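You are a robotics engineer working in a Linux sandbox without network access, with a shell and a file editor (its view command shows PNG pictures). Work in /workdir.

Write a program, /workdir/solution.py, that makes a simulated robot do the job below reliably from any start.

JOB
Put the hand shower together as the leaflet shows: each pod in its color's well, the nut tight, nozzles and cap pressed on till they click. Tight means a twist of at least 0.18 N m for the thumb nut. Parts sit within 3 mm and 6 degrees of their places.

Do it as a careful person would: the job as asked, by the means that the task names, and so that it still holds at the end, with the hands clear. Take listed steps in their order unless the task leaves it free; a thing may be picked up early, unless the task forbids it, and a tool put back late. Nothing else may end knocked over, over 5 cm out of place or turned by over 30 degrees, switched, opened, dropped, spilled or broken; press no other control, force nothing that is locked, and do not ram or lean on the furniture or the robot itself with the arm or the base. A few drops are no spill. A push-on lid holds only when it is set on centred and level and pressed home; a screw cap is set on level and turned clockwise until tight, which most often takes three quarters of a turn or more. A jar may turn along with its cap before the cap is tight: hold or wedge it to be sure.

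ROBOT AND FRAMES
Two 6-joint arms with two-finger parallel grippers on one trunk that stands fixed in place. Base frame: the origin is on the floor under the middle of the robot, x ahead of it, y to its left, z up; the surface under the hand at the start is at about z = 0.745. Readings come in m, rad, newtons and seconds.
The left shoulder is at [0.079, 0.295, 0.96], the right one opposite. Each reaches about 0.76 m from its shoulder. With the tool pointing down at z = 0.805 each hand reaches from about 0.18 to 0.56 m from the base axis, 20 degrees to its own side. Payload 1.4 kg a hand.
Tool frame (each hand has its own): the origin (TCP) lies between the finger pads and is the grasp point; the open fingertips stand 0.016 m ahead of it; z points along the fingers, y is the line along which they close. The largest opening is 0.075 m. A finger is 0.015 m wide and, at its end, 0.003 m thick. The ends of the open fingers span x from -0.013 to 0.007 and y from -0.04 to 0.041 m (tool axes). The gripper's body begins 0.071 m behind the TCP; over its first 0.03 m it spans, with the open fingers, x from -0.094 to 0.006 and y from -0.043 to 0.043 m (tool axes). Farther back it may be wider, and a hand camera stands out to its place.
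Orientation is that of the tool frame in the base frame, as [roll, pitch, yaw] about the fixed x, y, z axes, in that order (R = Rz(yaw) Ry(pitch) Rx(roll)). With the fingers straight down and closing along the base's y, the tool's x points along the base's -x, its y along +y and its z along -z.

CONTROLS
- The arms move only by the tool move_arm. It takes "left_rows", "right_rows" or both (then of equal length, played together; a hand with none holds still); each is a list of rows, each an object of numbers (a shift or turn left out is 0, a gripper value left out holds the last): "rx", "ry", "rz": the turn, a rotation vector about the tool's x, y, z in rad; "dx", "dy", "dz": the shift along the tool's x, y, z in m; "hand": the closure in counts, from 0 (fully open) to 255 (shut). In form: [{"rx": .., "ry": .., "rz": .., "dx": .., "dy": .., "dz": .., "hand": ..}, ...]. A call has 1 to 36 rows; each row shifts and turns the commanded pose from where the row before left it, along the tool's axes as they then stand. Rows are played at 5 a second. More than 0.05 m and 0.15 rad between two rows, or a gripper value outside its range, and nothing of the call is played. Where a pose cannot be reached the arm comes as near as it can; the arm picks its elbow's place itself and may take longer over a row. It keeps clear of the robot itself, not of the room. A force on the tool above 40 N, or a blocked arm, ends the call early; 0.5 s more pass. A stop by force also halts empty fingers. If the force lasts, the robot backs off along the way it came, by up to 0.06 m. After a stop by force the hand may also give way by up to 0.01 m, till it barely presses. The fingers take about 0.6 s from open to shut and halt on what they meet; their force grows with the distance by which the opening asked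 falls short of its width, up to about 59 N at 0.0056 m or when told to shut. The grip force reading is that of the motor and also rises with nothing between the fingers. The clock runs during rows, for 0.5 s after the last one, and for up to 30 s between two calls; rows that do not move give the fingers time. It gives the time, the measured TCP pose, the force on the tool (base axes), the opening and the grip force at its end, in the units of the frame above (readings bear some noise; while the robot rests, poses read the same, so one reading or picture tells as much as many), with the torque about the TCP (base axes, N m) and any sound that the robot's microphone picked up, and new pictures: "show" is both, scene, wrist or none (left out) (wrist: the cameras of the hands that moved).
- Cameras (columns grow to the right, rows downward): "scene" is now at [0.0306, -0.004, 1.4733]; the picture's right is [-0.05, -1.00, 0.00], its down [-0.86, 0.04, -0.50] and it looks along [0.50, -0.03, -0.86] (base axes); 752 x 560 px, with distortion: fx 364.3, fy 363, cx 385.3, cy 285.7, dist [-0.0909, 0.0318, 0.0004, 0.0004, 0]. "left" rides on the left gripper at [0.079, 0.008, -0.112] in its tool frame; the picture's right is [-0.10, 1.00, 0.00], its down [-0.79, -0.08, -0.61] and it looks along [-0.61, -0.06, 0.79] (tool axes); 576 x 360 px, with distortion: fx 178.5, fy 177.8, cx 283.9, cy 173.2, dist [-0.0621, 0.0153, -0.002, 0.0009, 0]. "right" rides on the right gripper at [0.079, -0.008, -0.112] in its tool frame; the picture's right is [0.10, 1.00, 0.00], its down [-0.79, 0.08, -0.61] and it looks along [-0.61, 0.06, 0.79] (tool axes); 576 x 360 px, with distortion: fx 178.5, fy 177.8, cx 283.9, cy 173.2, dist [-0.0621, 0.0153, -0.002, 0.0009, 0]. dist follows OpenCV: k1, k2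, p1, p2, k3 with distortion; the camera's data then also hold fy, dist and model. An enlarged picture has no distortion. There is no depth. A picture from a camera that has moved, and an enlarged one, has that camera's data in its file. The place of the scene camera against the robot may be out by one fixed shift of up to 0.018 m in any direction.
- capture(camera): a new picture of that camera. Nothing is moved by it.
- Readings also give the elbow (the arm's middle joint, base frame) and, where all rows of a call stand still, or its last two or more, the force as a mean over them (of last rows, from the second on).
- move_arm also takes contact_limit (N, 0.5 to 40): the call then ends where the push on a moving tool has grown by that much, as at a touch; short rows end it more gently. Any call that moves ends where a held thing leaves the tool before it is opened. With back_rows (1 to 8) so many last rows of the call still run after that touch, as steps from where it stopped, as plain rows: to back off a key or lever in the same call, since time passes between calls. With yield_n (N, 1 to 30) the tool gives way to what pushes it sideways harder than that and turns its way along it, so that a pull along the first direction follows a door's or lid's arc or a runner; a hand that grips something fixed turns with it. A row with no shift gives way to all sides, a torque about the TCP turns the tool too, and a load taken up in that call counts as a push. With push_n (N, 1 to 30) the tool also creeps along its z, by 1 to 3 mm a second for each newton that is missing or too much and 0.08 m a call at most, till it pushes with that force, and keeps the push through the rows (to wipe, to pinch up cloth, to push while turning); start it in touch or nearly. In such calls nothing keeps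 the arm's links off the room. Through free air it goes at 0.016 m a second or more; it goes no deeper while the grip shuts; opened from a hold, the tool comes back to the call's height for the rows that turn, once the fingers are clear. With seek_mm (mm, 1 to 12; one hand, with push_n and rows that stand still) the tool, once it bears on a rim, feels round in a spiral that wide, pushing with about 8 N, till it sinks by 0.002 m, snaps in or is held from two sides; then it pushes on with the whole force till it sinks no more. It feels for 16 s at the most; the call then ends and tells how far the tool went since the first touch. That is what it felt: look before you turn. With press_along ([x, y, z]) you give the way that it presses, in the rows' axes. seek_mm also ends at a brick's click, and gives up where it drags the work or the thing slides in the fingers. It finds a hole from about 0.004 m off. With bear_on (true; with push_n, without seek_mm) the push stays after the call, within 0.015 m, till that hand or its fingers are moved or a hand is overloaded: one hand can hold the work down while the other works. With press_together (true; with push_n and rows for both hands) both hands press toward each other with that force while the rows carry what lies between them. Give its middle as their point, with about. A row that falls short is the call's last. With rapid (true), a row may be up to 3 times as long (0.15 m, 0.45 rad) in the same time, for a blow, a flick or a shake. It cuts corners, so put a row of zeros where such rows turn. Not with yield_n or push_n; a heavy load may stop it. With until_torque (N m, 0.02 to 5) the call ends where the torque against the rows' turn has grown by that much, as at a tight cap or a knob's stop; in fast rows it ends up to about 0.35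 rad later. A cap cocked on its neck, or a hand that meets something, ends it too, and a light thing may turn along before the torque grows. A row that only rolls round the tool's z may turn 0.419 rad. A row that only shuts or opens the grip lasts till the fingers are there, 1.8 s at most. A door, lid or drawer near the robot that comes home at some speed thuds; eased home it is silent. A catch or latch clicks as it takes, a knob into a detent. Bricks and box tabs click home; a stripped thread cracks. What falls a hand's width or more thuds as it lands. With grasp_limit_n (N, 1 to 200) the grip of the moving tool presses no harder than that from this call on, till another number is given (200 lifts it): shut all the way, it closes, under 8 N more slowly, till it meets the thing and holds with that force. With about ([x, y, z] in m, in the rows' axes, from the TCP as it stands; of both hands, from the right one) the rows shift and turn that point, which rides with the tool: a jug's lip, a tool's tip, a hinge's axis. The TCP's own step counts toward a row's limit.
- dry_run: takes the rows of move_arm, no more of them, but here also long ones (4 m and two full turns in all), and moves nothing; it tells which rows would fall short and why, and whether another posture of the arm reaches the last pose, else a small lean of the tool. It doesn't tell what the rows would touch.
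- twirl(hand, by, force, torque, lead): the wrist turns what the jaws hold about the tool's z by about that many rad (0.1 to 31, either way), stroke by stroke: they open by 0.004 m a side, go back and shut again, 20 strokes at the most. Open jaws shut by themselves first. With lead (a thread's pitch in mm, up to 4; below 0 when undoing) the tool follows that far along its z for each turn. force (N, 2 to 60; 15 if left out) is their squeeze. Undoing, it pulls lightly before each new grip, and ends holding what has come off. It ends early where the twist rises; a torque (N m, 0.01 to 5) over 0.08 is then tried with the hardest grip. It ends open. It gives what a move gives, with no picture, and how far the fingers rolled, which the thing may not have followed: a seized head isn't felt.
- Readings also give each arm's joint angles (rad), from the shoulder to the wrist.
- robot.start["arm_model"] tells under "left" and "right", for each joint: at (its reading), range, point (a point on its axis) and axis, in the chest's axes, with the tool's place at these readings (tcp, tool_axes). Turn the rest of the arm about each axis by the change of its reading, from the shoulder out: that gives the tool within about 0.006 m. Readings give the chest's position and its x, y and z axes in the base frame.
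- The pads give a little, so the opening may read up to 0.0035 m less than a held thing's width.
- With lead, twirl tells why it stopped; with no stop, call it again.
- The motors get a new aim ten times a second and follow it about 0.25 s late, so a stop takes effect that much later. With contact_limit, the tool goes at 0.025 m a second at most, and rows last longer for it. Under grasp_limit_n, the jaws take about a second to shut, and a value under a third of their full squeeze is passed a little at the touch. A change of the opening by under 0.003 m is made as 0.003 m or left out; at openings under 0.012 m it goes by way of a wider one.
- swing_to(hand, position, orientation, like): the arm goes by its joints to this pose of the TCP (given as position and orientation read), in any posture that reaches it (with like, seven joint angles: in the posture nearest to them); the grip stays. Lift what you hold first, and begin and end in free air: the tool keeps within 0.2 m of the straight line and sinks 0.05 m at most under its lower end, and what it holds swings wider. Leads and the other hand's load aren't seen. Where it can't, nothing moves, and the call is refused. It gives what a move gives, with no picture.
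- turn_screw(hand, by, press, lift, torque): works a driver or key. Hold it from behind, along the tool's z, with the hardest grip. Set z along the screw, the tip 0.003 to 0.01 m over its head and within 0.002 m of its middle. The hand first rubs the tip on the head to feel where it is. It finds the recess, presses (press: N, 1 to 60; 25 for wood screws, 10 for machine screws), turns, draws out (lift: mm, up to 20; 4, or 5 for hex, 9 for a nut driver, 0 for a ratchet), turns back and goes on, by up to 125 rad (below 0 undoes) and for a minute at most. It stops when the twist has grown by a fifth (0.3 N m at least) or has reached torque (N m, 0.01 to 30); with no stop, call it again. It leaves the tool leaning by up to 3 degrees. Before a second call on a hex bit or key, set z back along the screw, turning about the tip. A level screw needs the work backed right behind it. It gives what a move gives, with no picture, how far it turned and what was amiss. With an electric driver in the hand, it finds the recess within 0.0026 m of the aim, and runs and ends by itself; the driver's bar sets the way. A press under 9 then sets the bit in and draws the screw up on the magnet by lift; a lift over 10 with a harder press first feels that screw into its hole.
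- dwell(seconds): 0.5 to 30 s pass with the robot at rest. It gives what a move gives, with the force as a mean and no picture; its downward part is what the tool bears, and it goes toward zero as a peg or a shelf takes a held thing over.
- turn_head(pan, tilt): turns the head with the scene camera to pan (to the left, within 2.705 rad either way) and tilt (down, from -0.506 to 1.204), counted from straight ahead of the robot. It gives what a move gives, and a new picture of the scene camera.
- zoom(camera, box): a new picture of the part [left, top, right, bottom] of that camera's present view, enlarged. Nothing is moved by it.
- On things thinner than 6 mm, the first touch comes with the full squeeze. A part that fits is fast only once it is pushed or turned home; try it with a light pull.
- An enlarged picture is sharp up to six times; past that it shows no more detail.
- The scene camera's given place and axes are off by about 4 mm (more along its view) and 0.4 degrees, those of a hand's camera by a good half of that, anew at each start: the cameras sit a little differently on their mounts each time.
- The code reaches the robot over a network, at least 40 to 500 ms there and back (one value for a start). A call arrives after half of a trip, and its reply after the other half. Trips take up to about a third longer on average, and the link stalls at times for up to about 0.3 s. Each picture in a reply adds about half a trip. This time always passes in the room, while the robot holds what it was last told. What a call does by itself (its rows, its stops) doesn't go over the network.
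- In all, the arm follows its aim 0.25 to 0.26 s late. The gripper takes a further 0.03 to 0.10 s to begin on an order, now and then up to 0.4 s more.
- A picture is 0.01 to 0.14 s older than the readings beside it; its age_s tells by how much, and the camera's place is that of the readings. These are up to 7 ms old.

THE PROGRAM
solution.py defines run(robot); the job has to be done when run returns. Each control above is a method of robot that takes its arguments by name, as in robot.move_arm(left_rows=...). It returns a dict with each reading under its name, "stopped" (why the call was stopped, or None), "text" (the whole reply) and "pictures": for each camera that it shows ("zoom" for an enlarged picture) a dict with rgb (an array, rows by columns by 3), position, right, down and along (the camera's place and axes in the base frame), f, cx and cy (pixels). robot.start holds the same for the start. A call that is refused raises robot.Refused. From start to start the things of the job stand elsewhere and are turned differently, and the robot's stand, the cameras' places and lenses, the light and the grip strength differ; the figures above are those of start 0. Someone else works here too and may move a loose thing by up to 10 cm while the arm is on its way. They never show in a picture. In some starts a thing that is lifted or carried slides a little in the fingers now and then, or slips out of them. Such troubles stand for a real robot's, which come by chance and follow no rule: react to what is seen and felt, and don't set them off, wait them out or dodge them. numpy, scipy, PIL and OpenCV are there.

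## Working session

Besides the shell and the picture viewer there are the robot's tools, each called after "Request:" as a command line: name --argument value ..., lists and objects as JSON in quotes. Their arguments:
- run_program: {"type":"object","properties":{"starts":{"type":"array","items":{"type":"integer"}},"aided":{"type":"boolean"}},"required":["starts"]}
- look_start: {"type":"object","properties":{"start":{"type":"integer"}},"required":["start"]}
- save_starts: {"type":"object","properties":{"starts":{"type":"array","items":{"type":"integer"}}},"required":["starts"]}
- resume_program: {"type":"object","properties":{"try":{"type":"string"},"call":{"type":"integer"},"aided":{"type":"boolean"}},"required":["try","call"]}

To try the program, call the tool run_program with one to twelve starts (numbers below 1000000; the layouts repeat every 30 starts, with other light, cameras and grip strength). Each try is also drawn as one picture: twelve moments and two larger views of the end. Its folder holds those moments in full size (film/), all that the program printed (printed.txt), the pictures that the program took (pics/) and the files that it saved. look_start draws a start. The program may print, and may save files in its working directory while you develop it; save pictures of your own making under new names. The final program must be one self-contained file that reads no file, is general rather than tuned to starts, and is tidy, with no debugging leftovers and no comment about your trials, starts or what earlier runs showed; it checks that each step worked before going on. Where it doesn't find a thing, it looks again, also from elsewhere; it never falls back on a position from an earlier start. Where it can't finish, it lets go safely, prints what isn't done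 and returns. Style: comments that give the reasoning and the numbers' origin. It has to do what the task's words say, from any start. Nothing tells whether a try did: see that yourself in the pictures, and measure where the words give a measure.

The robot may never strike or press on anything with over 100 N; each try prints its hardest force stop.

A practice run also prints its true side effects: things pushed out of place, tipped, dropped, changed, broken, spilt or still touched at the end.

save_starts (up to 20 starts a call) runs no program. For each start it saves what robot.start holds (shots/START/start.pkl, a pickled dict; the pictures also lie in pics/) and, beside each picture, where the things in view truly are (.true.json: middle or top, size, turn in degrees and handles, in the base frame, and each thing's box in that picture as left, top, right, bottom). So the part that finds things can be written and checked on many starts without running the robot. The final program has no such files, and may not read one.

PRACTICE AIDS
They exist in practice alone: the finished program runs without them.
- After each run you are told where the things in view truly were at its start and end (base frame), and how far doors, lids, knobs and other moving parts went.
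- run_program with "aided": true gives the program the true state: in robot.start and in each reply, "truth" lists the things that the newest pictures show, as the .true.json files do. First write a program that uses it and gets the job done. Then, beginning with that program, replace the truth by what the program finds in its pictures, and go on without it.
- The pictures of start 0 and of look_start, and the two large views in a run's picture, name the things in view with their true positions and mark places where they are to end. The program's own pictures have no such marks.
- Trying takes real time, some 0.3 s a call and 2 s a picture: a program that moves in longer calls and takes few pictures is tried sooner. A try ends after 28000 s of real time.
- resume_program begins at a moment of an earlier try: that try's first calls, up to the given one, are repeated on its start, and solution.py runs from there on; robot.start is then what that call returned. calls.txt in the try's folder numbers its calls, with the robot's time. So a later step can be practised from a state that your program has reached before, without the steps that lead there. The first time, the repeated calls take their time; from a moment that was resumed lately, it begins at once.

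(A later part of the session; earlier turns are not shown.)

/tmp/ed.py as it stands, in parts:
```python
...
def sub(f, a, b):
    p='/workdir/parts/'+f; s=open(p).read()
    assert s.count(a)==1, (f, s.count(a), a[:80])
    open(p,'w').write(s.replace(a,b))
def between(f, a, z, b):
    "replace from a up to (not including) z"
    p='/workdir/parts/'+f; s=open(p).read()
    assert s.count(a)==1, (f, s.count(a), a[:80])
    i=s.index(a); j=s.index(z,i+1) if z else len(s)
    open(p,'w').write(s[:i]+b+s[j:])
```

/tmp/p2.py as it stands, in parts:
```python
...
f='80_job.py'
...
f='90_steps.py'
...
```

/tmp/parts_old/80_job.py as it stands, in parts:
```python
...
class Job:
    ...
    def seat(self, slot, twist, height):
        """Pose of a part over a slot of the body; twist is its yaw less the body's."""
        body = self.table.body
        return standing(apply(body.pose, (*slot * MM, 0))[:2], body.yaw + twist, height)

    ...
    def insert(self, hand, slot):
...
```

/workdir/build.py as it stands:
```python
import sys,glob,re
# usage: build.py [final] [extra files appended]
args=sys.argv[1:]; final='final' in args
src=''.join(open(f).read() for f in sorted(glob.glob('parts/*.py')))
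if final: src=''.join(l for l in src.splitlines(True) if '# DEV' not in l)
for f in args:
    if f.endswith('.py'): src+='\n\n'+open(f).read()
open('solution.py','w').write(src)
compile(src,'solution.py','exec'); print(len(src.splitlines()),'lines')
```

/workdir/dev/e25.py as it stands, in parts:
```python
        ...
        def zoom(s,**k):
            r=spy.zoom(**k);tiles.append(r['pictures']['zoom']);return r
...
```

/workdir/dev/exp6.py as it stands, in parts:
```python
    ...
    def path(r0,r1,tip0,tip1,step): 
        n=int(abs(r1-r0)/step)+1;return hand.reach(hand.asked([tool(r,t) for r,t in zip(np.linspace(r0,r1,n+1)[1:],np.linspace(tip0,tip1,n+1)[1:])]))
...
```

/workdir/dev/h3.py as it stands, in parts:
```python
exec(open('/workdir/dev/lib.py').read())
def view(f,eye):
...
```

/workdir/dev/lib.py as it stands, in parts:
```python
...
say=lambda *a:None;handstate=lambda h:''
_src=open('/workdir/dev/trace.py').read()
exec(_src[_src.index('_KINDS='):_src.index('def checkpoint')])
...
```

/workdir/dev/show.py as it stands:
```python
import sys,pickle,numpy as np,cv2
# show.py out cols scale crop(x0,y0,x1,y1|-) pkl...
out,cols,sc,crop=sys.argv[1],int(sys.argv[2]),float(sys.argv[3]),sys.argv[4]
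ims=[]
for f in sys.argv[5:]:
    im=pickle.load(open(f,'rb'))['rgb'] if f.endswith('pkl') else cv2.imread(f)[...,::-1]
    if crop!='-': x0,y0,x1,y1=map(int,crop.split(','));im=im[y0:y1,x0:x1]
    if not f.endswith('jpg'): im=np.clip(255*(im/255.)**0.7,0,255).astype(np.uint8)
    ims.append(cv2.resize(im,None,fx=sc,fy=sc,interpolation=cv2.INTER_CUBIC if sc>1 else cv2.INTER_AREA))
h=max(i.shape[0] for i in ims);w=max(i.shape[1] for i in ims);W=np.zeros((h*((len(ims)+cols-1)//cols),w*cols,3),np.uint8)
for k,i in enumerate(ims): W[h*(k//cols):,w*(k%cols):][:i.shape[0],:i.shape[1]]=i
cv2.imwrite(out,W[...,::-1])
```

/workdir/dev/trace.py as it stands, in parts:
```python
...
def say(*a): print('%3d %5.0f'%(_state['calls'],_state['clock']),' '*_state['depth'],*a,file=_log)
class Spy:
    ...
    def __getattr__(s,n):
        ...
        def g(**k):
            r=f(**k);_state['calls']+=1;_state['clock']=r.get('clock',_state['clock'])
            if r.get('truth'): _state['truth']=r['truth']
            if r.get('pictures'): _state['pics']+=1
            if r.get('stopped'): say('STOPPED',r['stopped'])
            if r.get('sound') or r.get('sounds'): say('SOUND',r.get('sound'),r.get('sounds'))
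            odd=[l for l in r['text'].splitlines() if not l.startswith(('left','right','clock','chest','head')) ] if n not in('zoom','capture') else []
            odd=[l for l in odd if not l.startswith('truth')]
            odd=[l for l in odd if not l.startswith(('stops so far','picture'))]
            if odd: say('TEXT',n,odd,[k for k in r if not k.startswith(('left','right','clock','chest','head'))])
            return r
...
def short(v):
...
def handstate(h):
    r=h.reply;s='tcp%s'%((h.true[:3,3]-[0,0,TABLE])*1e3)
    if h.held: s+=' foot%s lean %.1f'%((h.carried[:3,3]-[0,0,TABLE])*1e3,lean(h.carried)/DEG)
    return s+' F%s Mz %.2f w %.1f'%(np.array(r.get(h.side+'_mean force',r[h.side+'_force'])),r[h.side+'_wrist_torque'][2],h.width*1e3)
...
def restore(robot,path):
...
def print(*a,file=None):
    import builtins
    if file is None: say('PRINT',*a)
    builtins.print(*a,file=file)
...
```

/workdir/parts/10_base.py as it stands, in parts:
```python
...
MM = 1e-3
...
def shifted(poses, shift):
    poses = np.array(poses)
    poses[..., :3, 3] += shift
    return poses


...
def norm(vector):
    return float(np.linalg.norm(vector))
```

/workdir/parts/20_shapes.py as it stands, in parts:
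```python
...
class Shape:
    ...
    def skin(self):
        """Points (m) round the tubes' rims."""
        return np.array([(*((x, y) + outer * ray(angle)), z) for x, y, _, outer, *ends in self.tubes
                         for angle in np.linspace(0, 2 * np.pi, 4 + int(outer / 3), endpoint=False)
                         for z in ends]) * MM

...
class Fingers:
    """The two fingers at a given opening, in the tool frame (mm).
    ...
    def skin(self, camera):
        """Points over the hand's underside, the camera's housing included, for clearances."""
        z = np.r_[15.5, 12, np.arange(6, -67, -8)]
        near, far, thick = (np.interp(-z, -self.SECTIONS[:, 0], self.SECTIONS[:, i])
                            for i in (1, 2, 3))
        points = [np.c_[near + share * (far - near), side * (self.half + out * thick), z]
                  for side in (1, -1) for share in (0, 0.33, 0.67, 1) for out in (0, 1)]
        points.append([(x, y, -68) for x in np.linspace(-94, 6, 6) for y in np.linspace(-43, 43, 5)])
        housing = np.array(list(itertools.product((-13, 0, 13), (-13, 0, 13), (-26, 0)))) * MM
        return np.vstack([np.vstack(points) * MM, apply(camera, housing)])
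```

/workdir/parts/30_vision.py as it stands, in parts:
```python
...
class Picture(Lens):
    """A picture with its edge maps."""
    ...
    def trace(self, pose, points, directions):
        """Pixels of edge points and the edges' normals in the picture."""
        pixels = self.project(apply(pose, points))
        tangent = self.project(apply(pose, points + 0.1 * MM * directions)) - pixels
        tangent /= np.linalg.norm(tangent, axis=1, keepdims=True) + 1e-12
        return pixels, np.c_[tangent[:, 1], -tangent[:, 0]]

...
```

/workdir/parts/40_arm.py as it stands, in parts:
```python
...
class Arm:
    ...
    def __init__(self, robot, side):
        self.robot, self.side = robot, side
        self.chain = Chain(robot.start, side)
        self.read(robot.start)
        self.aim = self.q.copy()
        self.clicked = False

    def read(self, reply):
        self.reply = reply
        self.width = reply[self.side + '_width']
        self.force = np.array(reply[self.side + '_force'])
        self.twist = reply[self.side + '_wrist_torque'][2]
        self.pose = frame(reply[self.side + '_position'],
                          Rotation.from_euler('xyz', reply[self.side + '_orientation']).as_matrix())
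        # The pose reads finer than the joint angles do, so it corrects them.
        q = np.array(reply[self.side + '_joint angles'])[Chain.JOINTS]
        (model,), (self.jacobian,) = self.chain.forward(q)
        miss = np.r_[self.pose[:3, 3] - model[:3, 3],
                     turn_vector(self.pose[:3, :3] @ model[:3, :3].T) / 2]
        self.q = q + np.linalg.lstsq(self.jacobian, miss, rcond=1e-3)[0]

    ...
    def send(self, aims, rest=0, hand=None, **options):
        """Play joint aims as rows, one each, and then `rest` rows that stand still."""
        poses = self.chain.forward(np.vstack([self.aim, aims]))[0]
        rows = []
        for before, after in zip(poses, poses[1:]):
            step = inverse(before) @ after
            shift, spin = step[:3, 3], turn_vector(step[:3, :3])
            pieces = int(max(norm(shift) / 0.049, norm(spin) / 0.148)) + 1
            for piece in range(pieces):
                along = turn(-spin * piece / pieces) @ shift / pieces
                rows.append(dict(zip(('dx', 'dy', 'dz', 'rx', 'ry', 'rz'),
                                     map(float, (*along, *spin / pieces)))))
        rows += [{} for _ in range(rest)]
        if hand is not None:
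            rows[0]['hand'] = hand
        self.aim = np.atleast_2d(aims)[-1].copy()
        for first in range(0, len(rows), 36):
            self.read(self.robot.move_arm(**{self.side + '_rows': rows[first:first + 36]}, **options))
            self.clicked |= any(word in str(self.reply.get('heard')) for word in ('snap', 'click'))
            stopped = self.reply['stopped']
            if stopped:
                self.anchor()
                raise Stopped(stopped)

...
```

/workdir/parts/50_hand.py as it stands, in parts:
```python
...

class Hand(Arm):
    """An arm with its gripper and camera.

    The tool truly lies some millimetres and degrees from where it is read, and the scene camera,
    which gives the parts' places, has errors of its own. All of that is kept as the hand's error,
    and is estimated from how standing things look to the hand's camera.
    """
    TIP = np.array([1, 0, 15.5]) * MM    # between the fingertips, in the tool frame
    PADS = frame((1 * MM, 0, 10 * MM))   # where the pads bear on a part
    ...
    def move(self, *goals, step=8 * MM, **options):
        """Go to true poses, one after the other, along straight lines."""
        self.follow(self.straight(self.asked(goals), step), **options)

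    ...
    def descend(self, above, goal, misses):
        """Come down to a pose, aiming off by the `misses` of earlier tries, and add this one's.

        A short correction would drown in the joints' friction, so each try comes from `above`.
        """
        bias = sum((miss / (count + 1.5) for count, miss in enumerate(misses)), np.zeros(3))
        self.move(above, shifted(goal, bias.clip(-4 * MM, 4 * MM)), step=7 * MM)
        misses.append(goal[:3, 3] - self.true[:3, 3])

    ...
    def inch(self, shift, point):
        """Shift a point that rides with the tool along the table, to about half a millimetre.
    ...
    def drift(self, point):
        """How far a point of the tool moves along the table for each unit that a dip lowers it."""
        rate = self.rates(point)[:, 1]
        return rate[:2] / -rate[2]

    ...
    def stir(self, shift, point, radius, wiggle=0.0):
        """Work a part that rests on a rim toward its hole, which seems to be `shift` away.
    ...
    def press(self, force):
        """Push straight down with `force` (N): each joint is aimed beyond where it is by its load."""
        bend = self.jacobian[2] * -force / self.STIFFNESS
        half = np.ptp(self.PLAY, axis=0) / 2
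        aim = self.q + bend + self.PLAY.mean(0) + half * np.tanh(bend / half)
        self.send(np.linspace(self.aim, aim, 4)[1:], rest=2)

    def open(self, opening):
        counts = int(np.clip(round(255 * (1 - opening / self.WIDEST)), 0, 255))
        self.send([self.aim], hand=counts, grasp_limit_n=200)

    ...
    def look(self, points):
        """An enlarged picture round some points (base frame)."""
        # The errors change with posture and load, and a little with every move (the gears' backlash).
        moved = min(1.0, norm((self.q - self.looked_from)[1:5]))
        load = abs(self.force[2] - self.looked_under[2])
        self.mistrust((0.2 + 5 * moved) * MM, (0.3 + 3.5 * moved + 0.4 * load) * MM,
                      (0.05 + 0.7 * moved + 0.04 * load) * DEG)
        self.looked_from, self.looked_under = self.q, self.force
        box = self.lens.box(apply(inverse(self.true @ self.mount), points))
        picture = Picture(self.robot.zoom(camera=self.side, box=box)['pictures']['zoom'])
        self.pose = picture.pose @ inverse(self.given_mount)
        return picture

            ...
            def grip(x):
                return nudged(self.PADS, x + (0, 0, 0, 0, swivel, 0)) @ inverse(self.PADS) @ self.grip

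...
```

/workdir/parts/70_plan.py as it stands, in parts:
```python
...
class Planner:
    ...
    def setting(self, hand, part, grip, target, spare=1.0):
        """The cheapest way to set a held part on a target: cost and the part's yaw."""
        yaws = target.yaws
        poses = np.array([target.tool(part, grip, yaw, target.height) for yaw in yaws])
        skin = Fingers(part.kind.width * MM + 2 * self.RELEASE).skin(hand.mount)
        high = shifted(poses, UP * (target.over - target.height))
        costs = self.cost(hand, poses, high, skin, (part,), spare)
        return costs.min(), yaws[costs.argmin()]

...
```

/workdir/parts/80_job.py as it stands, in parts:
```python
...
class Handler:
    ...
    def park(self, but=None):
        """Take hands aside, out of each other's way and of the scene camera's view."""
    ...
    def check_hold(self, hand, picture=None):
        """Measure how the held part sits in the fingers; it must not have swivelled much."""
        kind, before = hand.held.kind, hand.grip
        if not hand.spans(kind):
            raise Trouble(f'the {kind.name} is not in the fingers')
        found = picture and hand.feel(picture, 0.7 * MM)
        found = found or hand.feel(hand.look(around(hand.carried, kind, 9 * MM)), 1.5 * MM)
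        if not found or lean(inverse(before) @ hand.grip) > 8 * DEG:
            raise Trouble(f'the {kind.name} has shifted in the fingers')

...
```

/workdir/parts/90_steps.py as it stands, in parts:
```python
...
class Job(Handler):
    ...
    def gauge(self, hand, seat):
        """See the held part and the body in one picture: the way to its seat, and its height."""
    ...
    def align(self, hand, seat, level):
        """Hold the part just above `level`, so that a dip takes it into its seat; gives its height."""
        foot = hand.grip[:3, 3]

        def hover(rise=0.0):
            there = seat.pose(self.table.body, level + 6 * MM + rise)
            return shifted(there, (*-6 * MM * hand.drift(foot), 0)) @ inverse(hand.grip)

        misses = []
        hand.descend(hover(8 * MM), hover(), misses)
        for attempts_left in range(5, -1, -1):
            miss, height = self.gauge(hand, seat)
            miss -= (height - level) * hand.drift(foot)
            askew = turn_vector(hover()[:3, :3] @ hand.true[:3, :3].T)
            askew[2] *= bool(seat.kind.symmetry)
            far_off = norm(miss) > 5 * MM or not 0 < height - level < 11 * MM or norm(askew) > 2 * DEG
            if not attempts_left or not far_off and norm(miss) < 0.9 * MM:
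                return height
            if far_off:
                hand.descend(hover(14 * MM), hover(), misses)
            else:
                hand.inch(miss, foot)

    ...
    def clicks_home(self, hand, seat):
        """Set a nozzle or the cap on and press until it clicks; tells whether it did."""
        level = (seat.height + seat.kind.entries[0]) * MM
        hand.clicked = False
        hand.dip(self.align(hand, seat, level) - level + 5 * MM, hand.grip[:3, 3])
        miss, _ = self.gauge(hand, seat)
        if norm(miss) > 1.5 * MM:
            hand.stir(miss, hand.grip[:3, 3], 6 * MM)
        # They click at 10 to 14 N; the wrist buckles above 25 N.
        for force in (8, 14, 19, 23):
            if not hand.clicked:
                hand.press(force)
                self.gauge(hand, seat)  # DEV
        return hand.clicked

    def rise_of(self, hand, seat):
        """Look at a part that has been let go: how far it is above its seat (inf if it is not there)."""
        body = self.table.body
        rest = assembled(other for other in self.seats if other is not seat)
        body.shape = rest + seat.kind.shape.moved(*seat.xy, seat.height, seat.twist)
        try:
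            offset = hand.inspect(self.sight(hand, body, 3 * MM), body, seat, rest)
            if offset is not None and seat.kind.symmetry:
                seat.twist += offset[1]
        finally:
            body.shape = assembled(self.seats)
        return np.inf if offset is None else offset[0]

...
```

```bash
cd /workdir && cat > /tmp/e.py <<'E'
import sys;sys.path.insert(0,'/workdir/dev');from ed import *
import os
B,S,V,O,A,H,T,P,J,X=sorted(os.listdir('parts'))
sub(S,"z = np.r_[15.5, 12, np.arange(6, -67, -8)]","z = np.r_[15.5, 12:-19:-3, -26:-67:-8]")
sub(P,"""        skin = Fingers(part.kind.width * MM + 2 * self.RELEASE).skin(hand.mount)
        high = shifted""","""        skin = np.vstack([Fingers(part.kind.width * MM + 2 * gap).skin(hand.mount)
                          for gap in (0, self.RELEASE)])
        high = shifted""")
sub(A,"""            self.clicked |= any(word in str(self.reply.get('heard')) for word in ('snap', 'click'))
""","")
sub(A,"""    def read(self, reply):
        self.reply = reply
""","""    def listen(self, reply):
        self.clicked |= any(word in str(reply.get('heard')) for word in ('snap', 'click'))
        return reply

    def read(self, reply):
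        self.reply = self.listen(reply)
""")
sub(A,"""        self.read(robot.start)
        self.aim = self.q.copy()
        self.clicked = False
""","""        self.clicked = False
        self.read(robot.start)
        self.aim = self.q.copy()
""")
sub(H,"picture = Picture(self.robot.zoom(camera=self.side, box=box)['pictures']['zoom'])","picture = Picture(self.listen(self.robot.zoom(camera=self.side, box=box))['pictures']['zoom'])")
sub(H,"""class Hand(Arm):""",'''def aim_off(misses):
    """What to add to a command, given by how much each earlier try of it fell short."""
    return np.clip(sum(miss / (count + 1.5) for count, miss in enumerate(misses)), -4 * MM, 4 * MM)


class Hand(Arm):''')
sub(H,"""        bias = sum((miss / (count + 1.5) for count, miss in enumerate(misses)), np.zeros(3))
        self.move(above, shifted(goal, bias.clip(-4 * MM, 4 * MM)), step=7 * MM)
""","""        self.move(above, shifted(goal, aim_off(misses)), step=7 * MM)
""")
sub(X,"""        misses = []
        hand.descend(hover(8 * MM), hover(), misses)
        for attempts_left in range(5, -1, -1):
            miss, height = self.gauge(hand, seat)
            miss -= (height - level) * hand.drift(foot)
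""","""        misses, shortfalls, far_off = [], [], True
        hand.descend(hover(8 * MM), hover(), misses)
        for attempts_left in range(6, -1, -1):
            miss, height = self.gauge(hand, seat)
            miss -= (height - level) * hand.drift(foot)
            if not far_off:
                shortfalls.append(miss)
""")
sub(X,"hand.inch(miss, foot)","hand.inch(miss + aim_off(shortfalls), foot)")
between(X,"        miss, _ = self.gauge(hand, seat)\n        if norm(miss) > 1.5 * MM:","    def rise_of",'''        miss, _ = self.gauge(hand, seat)
        for radius in (6 * MM, 10 * MM):
            if norm(miss) > 1.5 * MM:
                hand.stir(miss, hand.grip[:3, 3], radius)
                miss, _ = self.gauge(hand, seat)
        # They click at 10 to 14 N; the wrist buckles above 25 N.
        for force in (8, 14, 19, 23):
            if norm(miss) < 2.2 * MM and not hand.clicked:
                hand.press(force)
        if not hand.clicked:
            # A click between two calls can go unheard, and then lifting would take the shower along.
            miss, height = self.gauge(hand, seat)
            return hand.clicked or norm(miss) < 1.5 * MM and height < (seat.height + 1.3) * MM
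        return True

''')
sub(J,"kind, 9 * MM)), 1.5 * MM)\n        if not found","kind, 9 * MM)), 2.5 * MM)\n        if not found")
E
python3 /tmp/e.py; sed -n 1,30p dev/ed.py; grep -n "clicks_home" -A24 parts/90_steps.py | sed -n 1,30p
python3 - <<'E'
s=open('/workdir/dev/trace.py').read()
s=s.replace("            if r.get('sound') or r.get('sounds'): say('SOUND',r.get('sound'),r.get('sounds'))","            if r.get('heard') and n in ('zoom','capture'): say('HEARD in',n,r['heard'])")
open('/workdir/dev/trace.py','w').write(s)
E
cat dev/h3.py; head -30 runs/027_start144/log.txt | cut -c1-260
```

```text
import sys
def sub(f, a, b):
    p='/workdir/parts/'+f; s=open(p).read()
    assert s.count(a)==1, (f, s.count(a), a[:80])
    open(p,'w').write(s.replace(a,b))
def between(f, a, z, b):
    "replace from a up to (not including) z"
    p='/workdir/parts/'+f; s=open(p).read()
    assert s.count(a)==1, (f, s.count(a), a[:80])
    i=s.index(a); j=s.index(z,i+1) if z else len(s)
    open(p,'w').write(s[:i]+b+s[j:])
208:    def clicks_home(self, hand, seat):
209-        """Set a nozzle or the cap on and press until it clicks; tells whether it did."""
210-        level = (seat.height + seat.kind.entries[0]) * MM
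211-        hand.clicked = False
212-        hand.dip(self.align(hand, seat, level) - level + 5 * MM, hand.grip[:3, 3])
213-        miss, _ = self.gauge(hand, seat)
214-        for radius in (6 * MM, 10 * MM):
215-            if norm(miss) > 1.5 * MM:
216-                hand.stir(miss, hand.grip[:3, 3], radius)
217-                miss, _ = self.gauge(hand, seat)
218-        # They click at 10 to 14 N; the wrist buckles above 25 N.
219-        for force in (8, 14, 19, 23):
220-            if norm(miss) < 2.2 * MM and not hand.clicked:
221-                hand.press(force)
222-        if not hand.clicked:
223-            # A click between two calls can go unheard, and then lifting would take the shower along.
224-            miss, height = self.gauge(hand, seat)
225-            return hand.clicked or norm(miss) < 1.5 * MM and height < (seat.height + 1.3) * MM
226-        return True
227-
228-    def rise_of(self, hand, seat):
229-        """Look at a part that has been let go: how far it is above its seat (inf if it is not there)."""
230-        body = self.table.body
231-        rest = assembled(other for other in self.seats if other is not seat)
232-        body.shape = rest + seat.kind.shape.moved(*seat.xy, seat.height, seat.twist)
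--
253:            if self.clicks_home(hand, seat) if kind.clicks else self.slides_home(hand, seat):
254-                self.let_go(hand)
255-                gripped_at = hand.true
256-                hand.lift(30 * MM)
exec(open('/workdir/dev/lib.py').read())
def view(f,eye):
    o=object.__new__(Overview);o.eye=eye;cy,cx=(o.FAR_LEFT-eye[:2])/MM
    Picture.__init__(o,dict(rgb=cv2.imread(f)[...,::-1],position=eye,cx=cx,cy=cy,right=(0,-1,0),down=(-1,0,0),along=(0,0,-1),f=(eye[2]-TABLE)/MM));return o
if __name__=='__main__':
  eye=np.array(pickle.load(open('runs/025_start42/survey.pkl','rb'))['tiles'][0]['position'])
  for n in (142,168,196,229,342):
    o=view('runs/026_start42/fit/view%d.jpg'%n,eye)
    c=o.rounds(NOZZLE,400);dist=np.linalg.norm(c-(0.498,-0.30),axis=1)
    print(n,[(int(i),round(dist[i]*1e3),o.has_colour(Part(SPRAY,c[i])),round(max(o.rate(s,3*MM) for s in Part(SPRAY,c[i]).stances()),2)) for i in np.flatnonzero(dist<0.025)])
    print([(p.xy,p.tilt) for p in o.find([SPRAY]*4,BODY)])
  0     0  survey
  9    10   find  14 spreader plate@[313.4 177.0] spacer ring@[484.0  79.5] rotor@[ 298.2 -198.7] face plate@[ 394.1 -365.4] body@[ 510.9 -210.6] orange pod@[472.7 349.8] black pod@[267.8 312.3] thumb nut@[ 265.9 -322.9] nozzle@[394.3 -83.6] nozzle@[324.3  36.
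  9    10  CHECKPOINT survey 
  9    10  place_body
  9    10   approach right body@[ 510.9 -210.6] [ 509.7 -210.7   45.5]
 11    26    travel right to [ 501.0 -211.5  107.5] tcp[ 503.5 -210.5  110.2] F[-2.6 -0.2 -0.9] Mz 0.02 w 74.9
 13    27    calibrate q0.66 [ 4.0 -1.7 -2.2 -0.2  1.1  0.6]
 15    28    measure body q0.55 dx [-0.8 -0.2 -0.0  5.5  1.5 -1.8  1.3 -0.6  0.1] at [ 510.0 -210.8] 95.3 err [ 5.5  1.5 -1.8  1.3 -0.6  0.1]
 15    28   take right body@[ 510.0 -210.8] (-1.571,0,1)
 15    28    approach right body@[ 510.0 -210.8] [ 511.0 -210.7   45.5]
 16    31     travel right to [ 511.0 -210.7  107.5] tcp[ 511.4 -208.9  110.2] F[-2.6  0.0  0.1] Mz -0.04 w 22.1
 18    32     measure body q0.61 dx [ 0.1 -0.9 -0.7  0.0  0.9  0.1  0.4 -0.0  0.3] at [ 510.1 -211.7] 94.6 err [ 5.5  2.4 -1.8  1.6 -0.7  0.4]
 19    35    move to [ 511.1 -211.6   45.5] tcp[ 513.0 -210.2   48.1] F[-0.1  0.5 -0.5] Mz -0.04 w 22.1
 20    35    measure body q0.65 dx [-0.1  0.0 -0.0  0.3 -0.1 -0.2 -0.0 -0.0  0.0] at [ 510.0 -211.7] 94.6 err [ 5.8  2.4 -2.0  1.6 -0.7  0.4]
 21    38    move to [ 509.7 -212.5   43.8] tcp[ 510.1 -211.9   44.5] F[-4.0 -0.9  0.4] Mz 0.01 w 22.1
 22    38    measure body q0.65 dx [ 0.5  0.1 -0.0 -0.3 -0.1 -1.7  0.1 -0.0  0.0] at [ 510.5 -211.6] 94.6 err [ 5.5  2.3 -3.7  1.7 -0.7  0.4]
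 23    41    move to [ 510.6 -212.3   44.2] tcp[ 511.0 -211.4   42.6] F[ 0.0 -0.6  0.3] Mz -0.02 w 22.1
 24    41    measure body q0.64 dx [-0.7 -0.1  0.0  0.3  0.1  1.3 -0.0 -0.0 -0.0] at [ 509.8 -211.7] 94.6 err [ 5.8  2.4 -2.4  1.7 -0.7  0.4]
 25    43    shut tcp[ 511.9 -211.4   45.0] F[-2.1 -0.3  0.0] Mz 0.01 w 7.7
 26    45    move to [ 511.9 -211.4   90.0] tcp[ 509.1 -212.7   77.6] foot[ 506.3 -213.3   32.7] lean 1.0 F[-3.2 -0.8 -4.5] Mz 0.00 w 7.7
 27    45    feel q0.67 dx [ 0.2  0.1  0.1  0.2  0.3 -0.0] grip [ 2.7 -0.0 45.1]
 27    45   put right T[280.0 -45.0]/0
 28    49    travel right to [282.3 -44.4 100.1] tcp[280.9 -47.7  91.1] foot[278.2 -49.3  46.1] lean 1.4 F[ 0.1  0.9 -3.7] Mz -0.01 w 7.7
 29    49    feel q0.68 dx [ 0.0 -0.0  0.1  0.1 -0.3  0.2] grip [ 2.6 -0.2 45.2]
 30    51    move to [282.3 -44.4  53.2] tcp[281.3 -47.7  58.9] foot[278.7 -49.3  13.8] lean 1.3 F[ 2.1  2.2 10.6] Mz -0.06 w 7.7
 31    53    move to [282.3 -44.4  40.2] tcp[281.5 -47.7  57.9] foot[278.8 -49.3  12.8] lean 1.2 F[ 0.8  0.3 15.6] Mz 0.05 w 7.7
 34    57    move to [282.1 -49.0 121.5] tcp[284.2 -47.1 123.7] F[-0.3  0.2  0.1] Mz -0.01 w 16.8
 35    57    measure body q0.44 dx [-0.3  0.1  0.5  0.6 -0.3 -1.1  0.6  1.2 -0.1] at [278.6 -48.9] 103.9 err [ 6.4  2.1 -3.5  2.3  0.4  0.3]
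 35    57  CHECKPOINT place_body 
 35    57  assemble
```

View /workdir/runs/027_start144/fit/view009.jpg

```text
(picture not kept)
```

```bash
cd /workdir && ls runs/027_start130 | head -20; ls runs/027_start130/fit/view* runs/027_start147/fit/view* | tr '\n' ' '; awk '$1>=250' runs/027_start130/log.txt | cut -c1-230 | head -40; awk '$1>=303' runs/027_start147/log.txt | cut -c1-230 | head -90
```

```text
calls.txt
ck_120.pkl
ck_153.pkl
ck_179.pkl
ck_200.pkl
ck_230.pkl
ck_33.pkl
ck_68.pkl
ck_9.pkl
ck_96.pkl
film
film.png
fit
log.txt
pics
printed.txt
solution.py
runs/027_start130/fit/view009.jpg runs/027_start130/fit/view267.jpg runs/027_start130/fit/view274.jpg runs/027_start130/fit/view281.jpg runs/027_start130/fit/view288.jpg runs/027_start130/fit/view295.jpg runs/027_start130/fit/view302.jpg runs/027_start130/fit/view309.jpg runs/027_start130/fit/view316.jpg runs/027_start130/fit/view323.jpg runs/027_start147/fit/view009.jpg runs/027_start147/fit/view320.jpg runs/027_start147/fit/view350.jpg runs/027_start147/fit/view366.jpg runs/027_start147/fit/view376.jpg runs/027_start147/fit/view386.jpg runs/027_start147/fit/view393.jpg runs/027_start147/fit/view403.jpg runs/027_start147/fit/view413.jpg runs/027_start147/fit/view420.jpg runs/027_start147/fit/view430.jpg runs/027_start147/fit/view440.jpg runs/027_start147/fit/view447.jpg runs/027_start147/fit/view457.jpg runs/027_start147/fit/view467.jpg runs/027_start147/fit/view474.jpg runs/027_start147/fit/view484.jpg runs/027_start147/fit/view494.jpg runs/027_start147/fit/view501.jpg runs/027_start147/fit/view511.jpg runs/027_start147/fit/view521.jpg runs/027_start147/fit/view528.jpg runs/027_start147/fit/view538.jpg runs/027_start147/fit/view548.jpg 250   500     feel q0.57 dx [-0.0 -0.0 -0.0  0.0 -0.0  0.0] grip [-2.4  0.3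 21.7]
250   500     measure body q0.70 dx [ 0.4  1.5  0.0 -0.1 -0.7 -0.8  0.2  0.0 -0.0] at [318.3 -96.0] 104.6 err [16.4 -5.6 -1.6  2.2 -2.4 -0.3]
250   500    gauge [1.4 1.6] h 71.5 tcp[316.3 -98.6  93.3] foot[316.9 -97.5  71.5] lean 0.4 F[1.9 1.5 1.3] Mz 0.04 w 26.2
253   505   move to [ 315.6 -101.1  123.6] tcp[ 317.2 -100.9  124.9] F[0.8 0.7 0.5] Mz -0.01 w 35.4
254   505   measure body q0.53 dx [-0.1 -2.1 -0.3  0.0  0.3  0.2 -0.1  0.1  0.0] at [318.2 -98.0] 104.4 err [16.4 -5.3 -1.4  2.0 -2.3 -0.2]
254   505   inspect thumb nut q0.16 [-0.2  0.3  3.4 -0.0] model h 71.8
255   509   move to [ 315.6 -101.1   93.6] tcp[ 315.0 -102.1   91.6] F[-0.5 -0.8 -1.0] Mz -0.02 w 35.4
256   511   shut tcp[ 315.3 -101.9   91.7] F[ 0.1  0.2 -0.6] Mz -0.02 w 0.0
256   511  !! assemble Trouble('the thumb nut is not in the fingers')
256   511  PRINT Trouble: the thumb nut is not in the fingers.
256   511  withdraw
259   515   move to [ 315.1 -102.1  120.2] tcp[ 315.2 -101.9  120.8] F[-1.5 -1.1  0.5] Mz 0.00 w 10.0
259   515  survey
267   521   find  7 body@[ 314.5 -103.6] cap@[ 556.2 -380.1] nozzle@[400.9  50.8] nozzle@[ 311.0 -257.3] nozzle@[ 392.0 -307.8] nozzle@[635.1 -31.2] thumb nut@[824.0  25.1]/90
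267   521  assemble
267   521   ferry thumb nut@[824.0  25.1]/90 (right)
267   521    drag thumb nut@[824.0  25.1]/90
267   521    !! drag Trouble('there is no way to move the thumb nut')
267   521   !! ferry Trouble('there is no way to move the thumb nut')
267   521  !! assemble Trouble('there is no way to move the thumb nut')
267   521  PRINT Trouble: there is no way to move the thumb nut.
267   521  withdraw
267   521  survey
274   550   find  7 body@[ 314.5 -103.6] cap@[ 556.2 -380.1] nozzle@[400.9  50.8] nozzle@[ 311.0 -257.3] nozzle@[ 392.0 -307.8] nozzle@[635.1 -31.2] thumb nut@[824.5  24.7]/131
274   550  assemble
274   550   ferry thumb nut@[824.5  24.7]/131 (right)
274   550    drag thumb nut@[824.5  24.7]/131
274   550    !! drag Trouble('there is no way to move the thumb nut')
274   550   !! ferry Trouble('there is no way to move the thumb nut')
274   550  !! assemble Trouble('there is no way to move the thumb nut')
274   550  PRINT Trouble: there is no way to move the thumb nut.
274   550  withdraw
274   550  survey
281   583   find  7 body@[ 314.5 -103.6] cap@[ 556.2 -380.1] nozzle@[400.9  50.8] nozzle@[ 311.0 -257.3] nozzle@[ 392.0 -307.8] nozzle@[635.1 -31.2] thumb nut@[824.5  24.7]/131
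281   583  assemble
281   583   ferry thumb nut@[824.5  24.7]/131 (right)
281   583    drag thumb nut@[824.5  24.7]/131
281   583    !! drag Trouble('there is no way to move the thumb nut')
281   583   !! ferry Trouble('there is no way to move the thumb nut')
281   583  !! assemble Trouble('there is no way to move the thumb nut')
 [ 0.4  0.0 )
303   604     feel q0.51 dx [-0.0  0.0  0.0  0.0 -0.1 -0.0] grip [-2.2  0.4 20.6]
303   604     measure body q0.61 dx [ 1.1 -0.0 -0.3 -0.3  0.0 -0.9  0.0 -0.0  0.0] at [352.0   9.0] -87.0 err [12.0 -1.1 -5.5  1.5 -0.9  0.1]
303   604    gauge [1.6 1.4] h 71.8 tcp[349.6   6.0  92.4] foot[350.5   7.6  71.8] lean 0.3 F[2.7 2.5 0.6] Mz 0.04 w 26.5
306   610   move to [349.0   6.6 122.6] tcp[349.2   6.6 123.5] F[1.7 0.9 0.3] Mz 0.00 w 35.4
307   610   measure body q0.48 dx [-0.3 -1.0  0.4  0.0  0.1  0.5  0.0 -0.0 -0.0] at [351.7   8.1] -86.6 err [12.0 -1.0 -5.0  1.5 -1.0  0.1]
307   610   inspect thumb nut q0.20 [-0.2 -0.3 -9.9  0.0] model h 71.8
308   613   move to [349.0   6.6  92.6] tcp[348.8   6.8  94.3] F[-0.6 -0.6 -0.4] Mz -0.02 w 35.4
309   615   shut tcp[348.9   6.5  94.4] F[-0.9 -0.9 -0.3] Mz 0.00 w 0.0
309   615  !! assemble Trouble('the thumb nut is not in the fingers')
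309   615  PRINT Trouble: the thumb nut is not in the fingers.
309   615  withdraw
312   620   move to [349.2   6.7 120.5] tcp[348.8   6.5 120.4] F[ 2.5  1.6 -0.3] Mz 0.03 w 9.9
312   620  survey
320   627   find  7 body@[351.6   7.3] cap@[ 435.9 -273.3] nozzle@[ 475.3 -208.7] nozzle@[ 529.3 -234.9] nozzle@[ 587.5 -205.2] nozzle@[ 423.0 -125.3] thumb nut@[296.7 -35.3]/180
320   627  assemble
320   627   ferry thumb nut@[296.7 -35.3]/180 (left)
320   627    take left thumb nut@[296.7 -35.3]/180 (-2.55,-0.6458,1)
320   627     approach left thumb nut@[296.7 -35.3]/180 [291.1 -39.1  17.4]
323   651      travel left to [267.0 -55.2  55.9] tcp[286.8 -39.8 111.7] F[0.2 3.9 0.5] Mz 0.00 w 33.8
325   652      recognise False 180 -0
325   652      measure thumb nut q0.70 dx [ -0.2   2.0  -0.1   0.2  -1.3 -11.6  -0.2  -1.1  -0.3] at [296.5 -33.3] -0.1 err [  9.2   2.8 -16.1  -0.3  -0.4   0.8]
326   657     move to [290.8 -37.1  17.4] tcp[310.0 -22.4  67.8] F[-1.1  2.1  0.3] Mz -0.04 w 40.7
327   657     measure thumb nut q0.71 dx [ 0.7  0.2  0.0 -1.3 -0.4 -0.1 -0.1  0.1  0.1] at [297.2 -33.1] -0.1 err [  7.9   2.5 -16.3  -0.3  -0.3   0.9]
328   661     move to [287.5 -40.9  13.4] tcp[306.7 -24.1  62.9] F[-0.3  2.6  0.3] Mz 0.01 w 40.7
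329   661     measure thumb nut q0.74 dx [-0.3 -0.2 -0.0  0.2  0.2 -0.1 -0.0  0.0 -0.0] at [296.8 -33.3] -0.1 err [  8.1   2.6 -16.4  -0.4  -0.3   0.9]
330   665     move to [287.2 -41.1  13.4] tcp[307.7 -25.2  63.9] F[-0.9  0.8  0.7] Mz -0.02 w 40.7
331   665     measure thumb nut q0.76 dx [ 0.4  0.3 -0.0 -0.2 -0.1 -0.2 -0.0  0.1  0.0] at [297.3 -33.1] -0.1 err [  7.9   2.5 -16.6  -0.4  -0.2   0.9]
332   669     move to [287.6 -40.9  13.4] tcp[308.7 -26.9  65.8] F[-0.3  2.8 -0.3] Mz -0.01 w 40.7
333   669     measure thumb nut q0.72 dx [-0.0  0.2 -0.0 -0.0 -0.0 -0.1 -0.0  0.1 -0.0] at [297.2 -32.9] -0.1 err [  7.9   2.5 -16.8  -0.4  -0.1   0.9]
334   673     move to [287.6 -40.7  13.4] tcp[308.0 -25.8  62.7] F[0.1 1.9 0.5] Mz -0.03 w 40.7
335   673     measure thumb nut q0.71 dx [-0.0 -0.3 -0.0 -0.0  0.1 -0.2 -0.0  0.0  0.0] at [297.2 -33.2] -0.2 err [  7.9   2.5 -16.9  -0.5  -0.1   0.9]
336   677     move to [287.5 -41.0  13.4] tcp[309.0 -25.9  65.3] F[-1.1  1.9 -0.2] Mz 0.01 w 40.7
337   677     measure thumb nut q0.69 dx [-0.2 -0.1  0.0  0.0  0.0  0.1 -0.1  0.0 -0.0] at [297.0 -33.3] -0.1 err [  8.0   2.6 -16.8  -0.5  -0.1   0.9]
338   680     shut tcp[309.4 -27.0  65.8] F[-0.3  1.9 -0.0] Mz 0.01 w 0.0
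339   682     move to [309.4 -27.0 110.8] tcp[329.4 -12.8 160.8] foot[319.6 -22.4 113.1] lean 179.8 F[ 0.3 -2.1 -0.5] Mz 0.00 w 0.0
339   682    !! take Trouble('the thumb nut is not in the fingers')
339   682   !! ferry Trouble('the thumb nut is not in the fingers')
339   682  !! assemble Trouble('the thumb nut is not in the fingers')
339   682  PRINT Trouble: the thumb nut is not in the fingers.
339   682  withdraw
341   684  survey
350   688   find  5 body@[351.3   7.5] cap@[ 853.8 -101.4]/90 thumb nut@[297.1 -35.5]/180 nozzle@[792.4  87.9] nozzle@[776.8  43.2]/61
350   688  assemble
350   688   ferry thumb nut@[297.1 -35.5]/180 (left)
350   688    take left thumb nut@[297.1 -35.5]/180 (0.5959,0.6981,1)
350   688     approach left thumb nut@[297.1 -35.5]/180 [292.4 -38.6  18.6]
353   729      travel left to [265.7 -56.8  57.1] tcp[266.8 -43.4  80.8] F[0.3 3.7 0.0] Mz 0.01 w 9.9
355   731      recognise False 180 -0
355   731      measure thumb nut q0.17 dx [ 7.4  4.2  0.0 -8.2 -4.5 -5.8 -0.0 -1.9 -0.1] at [297.1 -35.5] -0.0 err [  8.0   2.6 -16.8  -0.5  -0.1   0.9]
355   731     !! approach Trouble('the thumb nut is not where it was')
355   731    !! take Trouble('the thumb nut is not where it was')
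355   731   !! ferry Trouble('the thumb nut is not where it was')
355   731  !! assemble Trouble('the thumb nut is not where it was')
355   731  PRINT Trouble: the thumb nut is not where it was.
355   731  withdraw
358   741   move to [273.6 -39.2 133.2] tcp[286.8 -48.1 148.9] F[-1.5  4.4 -0.5] Mz 0.01 w 49.9
358   741  survey
366   743   find  6 nozzle@[ 529.4 -234.9] nozzle@[ 587.5 -205.3] cap@[414.0 102.3]/90 nozzle@[792.4  87.9] nozzle@[776.7  43.3]/61 thumb nut@[798.0  65.8]/131
376   759   find  6 nozzle@[ 529.6 -233.1] nozzle@[ 587.8 -203.4] cap@[323.0  90.8]/90 nozzle@[793.8  87.2] thumb nut@[799.2  65.5]/131 nozzle@[778.2  43.2]
386   779   find  6 nozzle@[ 586.2 -206.8] cap@[169.8 282.4]/90 nozzle@[ 528.2 -236.5] nozzle@[790.6  88.2] thumb nut@[796.1  66.2]/131 nozzle@[775.7  43.3]
386   779  !! survey Trouble('the body is not to be seen')
386   779  PRINT Trouble: the body is not to be seen.
386   779  withdraw
386   779  survey
393   797   find  6 nozzle@[ 529.2 -234.9] nozzle@[ 587.5 -205.1] cap@[414.0 100.2]/90 thumb nut@[316.3 131.6]/90 nozzle@[792.4  88.0] nozzle@[777.3  43.4]
403   813   find  6 nozzle@[ 529.6 -233.2] nozzle@[ 587.8 -203.4] cap@[323.6  88.8]/90 thumb nut@[799.3  65.4]/131 nozzle@[793.8  87.4] nozzle@[778.1  43.1]
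413   831   find  6 nozzle@[ 586.2 -206.9] cap@[169.9 281.4]/90 nozzle@[ 528.1 -236.5] nozzle@[790.6  88.4] thumb nut@[796.1  66.2]/131 nozzle@[775.7  43.2]
413   831  !! survey Trouble('the body is not to be seen')
413   831  PRINT Trouble: the body is not to be seen.
413   831  withdraw
413   831  survey
420   849   find  6 nozzle@[ 529.3 -234.9] nozzle@[ 587.3 -205.2] cap@[414.1  97.5]/90 nozzle@[792.3  88.1] thumb nut@[316.4 129.8]/90 nozzle@[777.2  43.2]
430   864   find  6 nozzle@[ 529.6 -233.1] nozzle@[ 587.8 -203.4] cap@[323.8  87.3]/90 thumb nut@[799.1  65.5]/131 nozzle@[793.8  87.4] nozzle@[777.8  43.3]/61
440   884   find  6 nozzle@[ 586.2 -206.8] cap@[168.4 278.5]/90 nozzle@[ 528.1 -236.5] nozzle@[790.5  88.1] thumb nut@[796.1  66.1]/131 nozzle@[775.7  43.4]
440   884  !! survey Trouble('the body is not to be seen')
440   884  PRINT Trouble: the body is not to be seen.
440   884  withdraw
440   884  survey
447   902   find  6 nozzle@[ 529.3 -234.9] nozzle@[ 587.4 -205.2] cap@[414.0  95.5]/90 nozzle@[792.4  87.9] thumb nut@[316.3 128.6]/90 nozzle@[777.3  43.2]
457   919   find  6 nozzle@[ 529.6 -233.1] nozzle@[ 587.8 -203.4] cap@[323.6  86.6]/90 thumb nut@[799.1  65.6]/131 nozzle@[793.6  87.6] nozzle@[778.0  43.1]
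467   938   find  6 nozzle@[ 586.3 -206.8] cap@[168.4 276.6]/90 nozzle@[ 528.3 -236.5] nozzle@[790.5  88.4] thumb nut@[796.1  66.1]/131 nozzle@[775.7  43.4]
467   938  !! survey Trouble('the body is not to be seen')
467   938  PRINT Trouble: the body is not to be seen.
467   938  withdraw
467   938  survey
474   956   find  6 nozzle@[ 529.3 -234.9] nozzle@[ 587.4 -205.2] cap@[307.6  54.8]/90 nozzle@[792.4  88.0] thumb nut@[797.8  65.9]/131 nozzle@[777.2  43.4]
484   971   find  6 nozzle@[ 529.6 -233.1] nozzle@[ 587.8 -203.4] cap@[323.5  86.1]/90 nozzle@[793.7  87.6] thumb nut@[799.1  65.6]/131 nozzle@[778.1  43.2]
494   990   find  6 nozzle@[ 586.2 -206.8] cap@[168.7 278.5]/90 nozzle@[ 528.3 -236.5] thumb nut@[796.1  66.2]/131 nozzle@[790.6  88.4] nozzle@[775.9  43.4]
494   990  !! survey Trouble('the body is not to be seen')
```

```bash
cd /workdir && ./py dev/show.py v/b.png 2 0.7 - runs/027_start130/fit/view267.jpg runs/027_start147/fit/view{320,350,366}.jpg; grep -n "" runs/027_start147/calls.txt | sed -n '321,345p' | cut -c1-200
```

```text
321:321 641.2 s swing_to
322:322 649.2 s move_arm
323:323 650.6 s move_arm
324:324 651.9 s move_arm
325:325 652.2 s zoom
326:326 656.7 s move_arm
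327:327 657.0 s zoom
328:328 661.0 s move_arm
329:329 661.3 s zoom
330:330 665.0 s move_arm
331:331 665.3 s zoom
332:332 669.1 s move_arm
333:333 669.4 s zoom
334:334 673.1 s move_arm
335:335 673.4 s zoom
336:336 677.0 s move_arm
337:337 677.4 s zoom
338:338 679.6 s move_arm
339:339 682.0 s move_arm
340:340 683.3 s move_arm
341:341 684.5 s move_arm
342:342 685.5 s move_arm
343:343 686.9 s move_arm
344:344 688.3 s turn_head
345:345 688.7 s zoom
```

View /workdir/v/b.png

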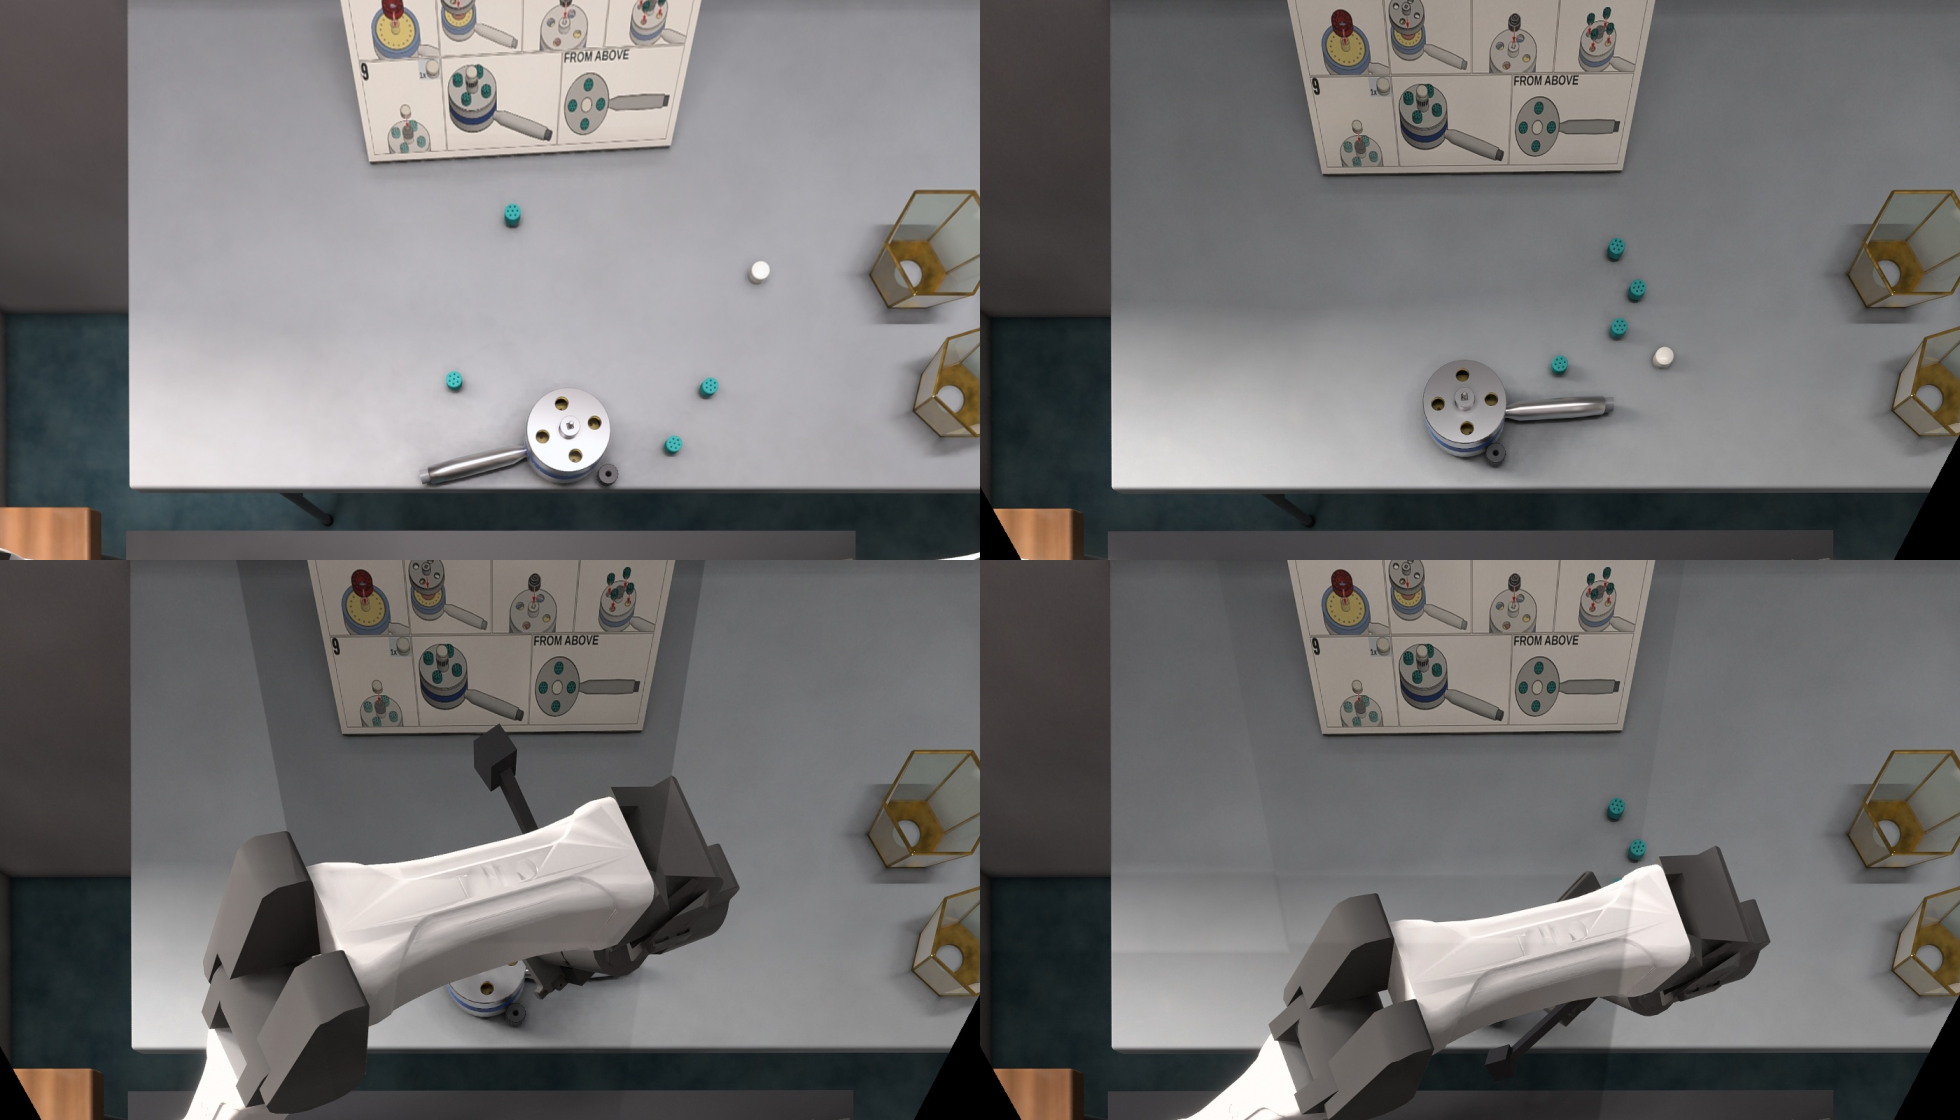

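```bash
cd /workdir && cat dev/e26.py; ls runs/027_start147/ck*; cat > dev/e30.py <<'E'
def run(robot):
    job=restore(robot,'/workdir/runs/027_start147/'+sorted((f for f in os.listdir('/workdir/runs/027_start147') if f.startswith('ck_')),key=lambda f:int(f[3:-4]))[-1])
    hand=job.hands[0];r=job.robot
    print(hand.reply['text'])
    print('q',hand.q.round(2).tolist(),'limits',hand.chain.limits.round(2).tolist())
    hand.aim=hand.q.copy();job.out=[hand]
    m=r._r.move_arm
    def mv(**k):
        d=r._r.dry_run(**{a:b for a,b in k.items() if a.endswith('rows')});print('DRY',d['text'][:900])
        x=m(**k);print(len(k['left_rows']),'rows ->',x['text'][:900]);return x
    class R:
        def __getattr__(s,n): return mv if n=='move_arm' else getattr(r,n)
    hand.robot=R()
    job.park();print(handstate(hand))
E
python3 build.py dev/trace.py dev/e30.py
```

```text
import glob
def run(robot):
    c=np.array(robot.start['arm_model']['left']['tcp']) if 0 else None
    truth=robot.turn_head(pan=0.0,tilt=0.95)['truth']
    for d in glob.glob('/workdir/runs/025_start*'):
        t0=pickle.load(open(d+'/survey.pkl','rb'))['truth']
        if norm(np.array(t0[0]['centre'])-truth[0]['centre'])<0.003: break
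    job=restore(robot,max(glob.glob(d+'/ck_*.pkl'),key=lambda f:int(f.split('_')[-1][:-4])));T=job.table
    job.persist(job.survey)
    K={'white':PODS[0],'black':PODS[1],'orange':PODS[2],'nozzle':SPRAY,'nut':THUMB,'cap':COVER}
    for t in truth:
        if t['tilt']:
            k=[k for w,k in K.items() if w in t['name']][0];at=[Part(k,t['centre'][:2])]
            def step():
                at[0]=p=min((p for p in T.loose if p.kind is k),key=lambda p:norm(p.xy-at[0].xy));job.ferry(p,job.hands)
            print('RIGHT',t['name'],t['tilt'])
            try: job.persist(step)
            except Hopeless: print('hopeless');job.withdraw()
    job.park();print([(t['name'],t['tilt']) for t in job.robot.turn_head(pan=0.0,tilt=0.95)['truth'] if t['tilt']])
runs/027_start147/ck_102.pkl
runs/027_start147/ck_128.pkl
runs/027_start147/ck_160.pkl
runs/027_start147/ck_192.pkl
runs/027_start147/ck_224.pkl
runs/027_start147/ck_275.pkl
runs/027_start147/ck_50.pkl
runs/027_start147/ck_73.pkl
runs/027_start147/ck_9.pkl
2175 lines
```

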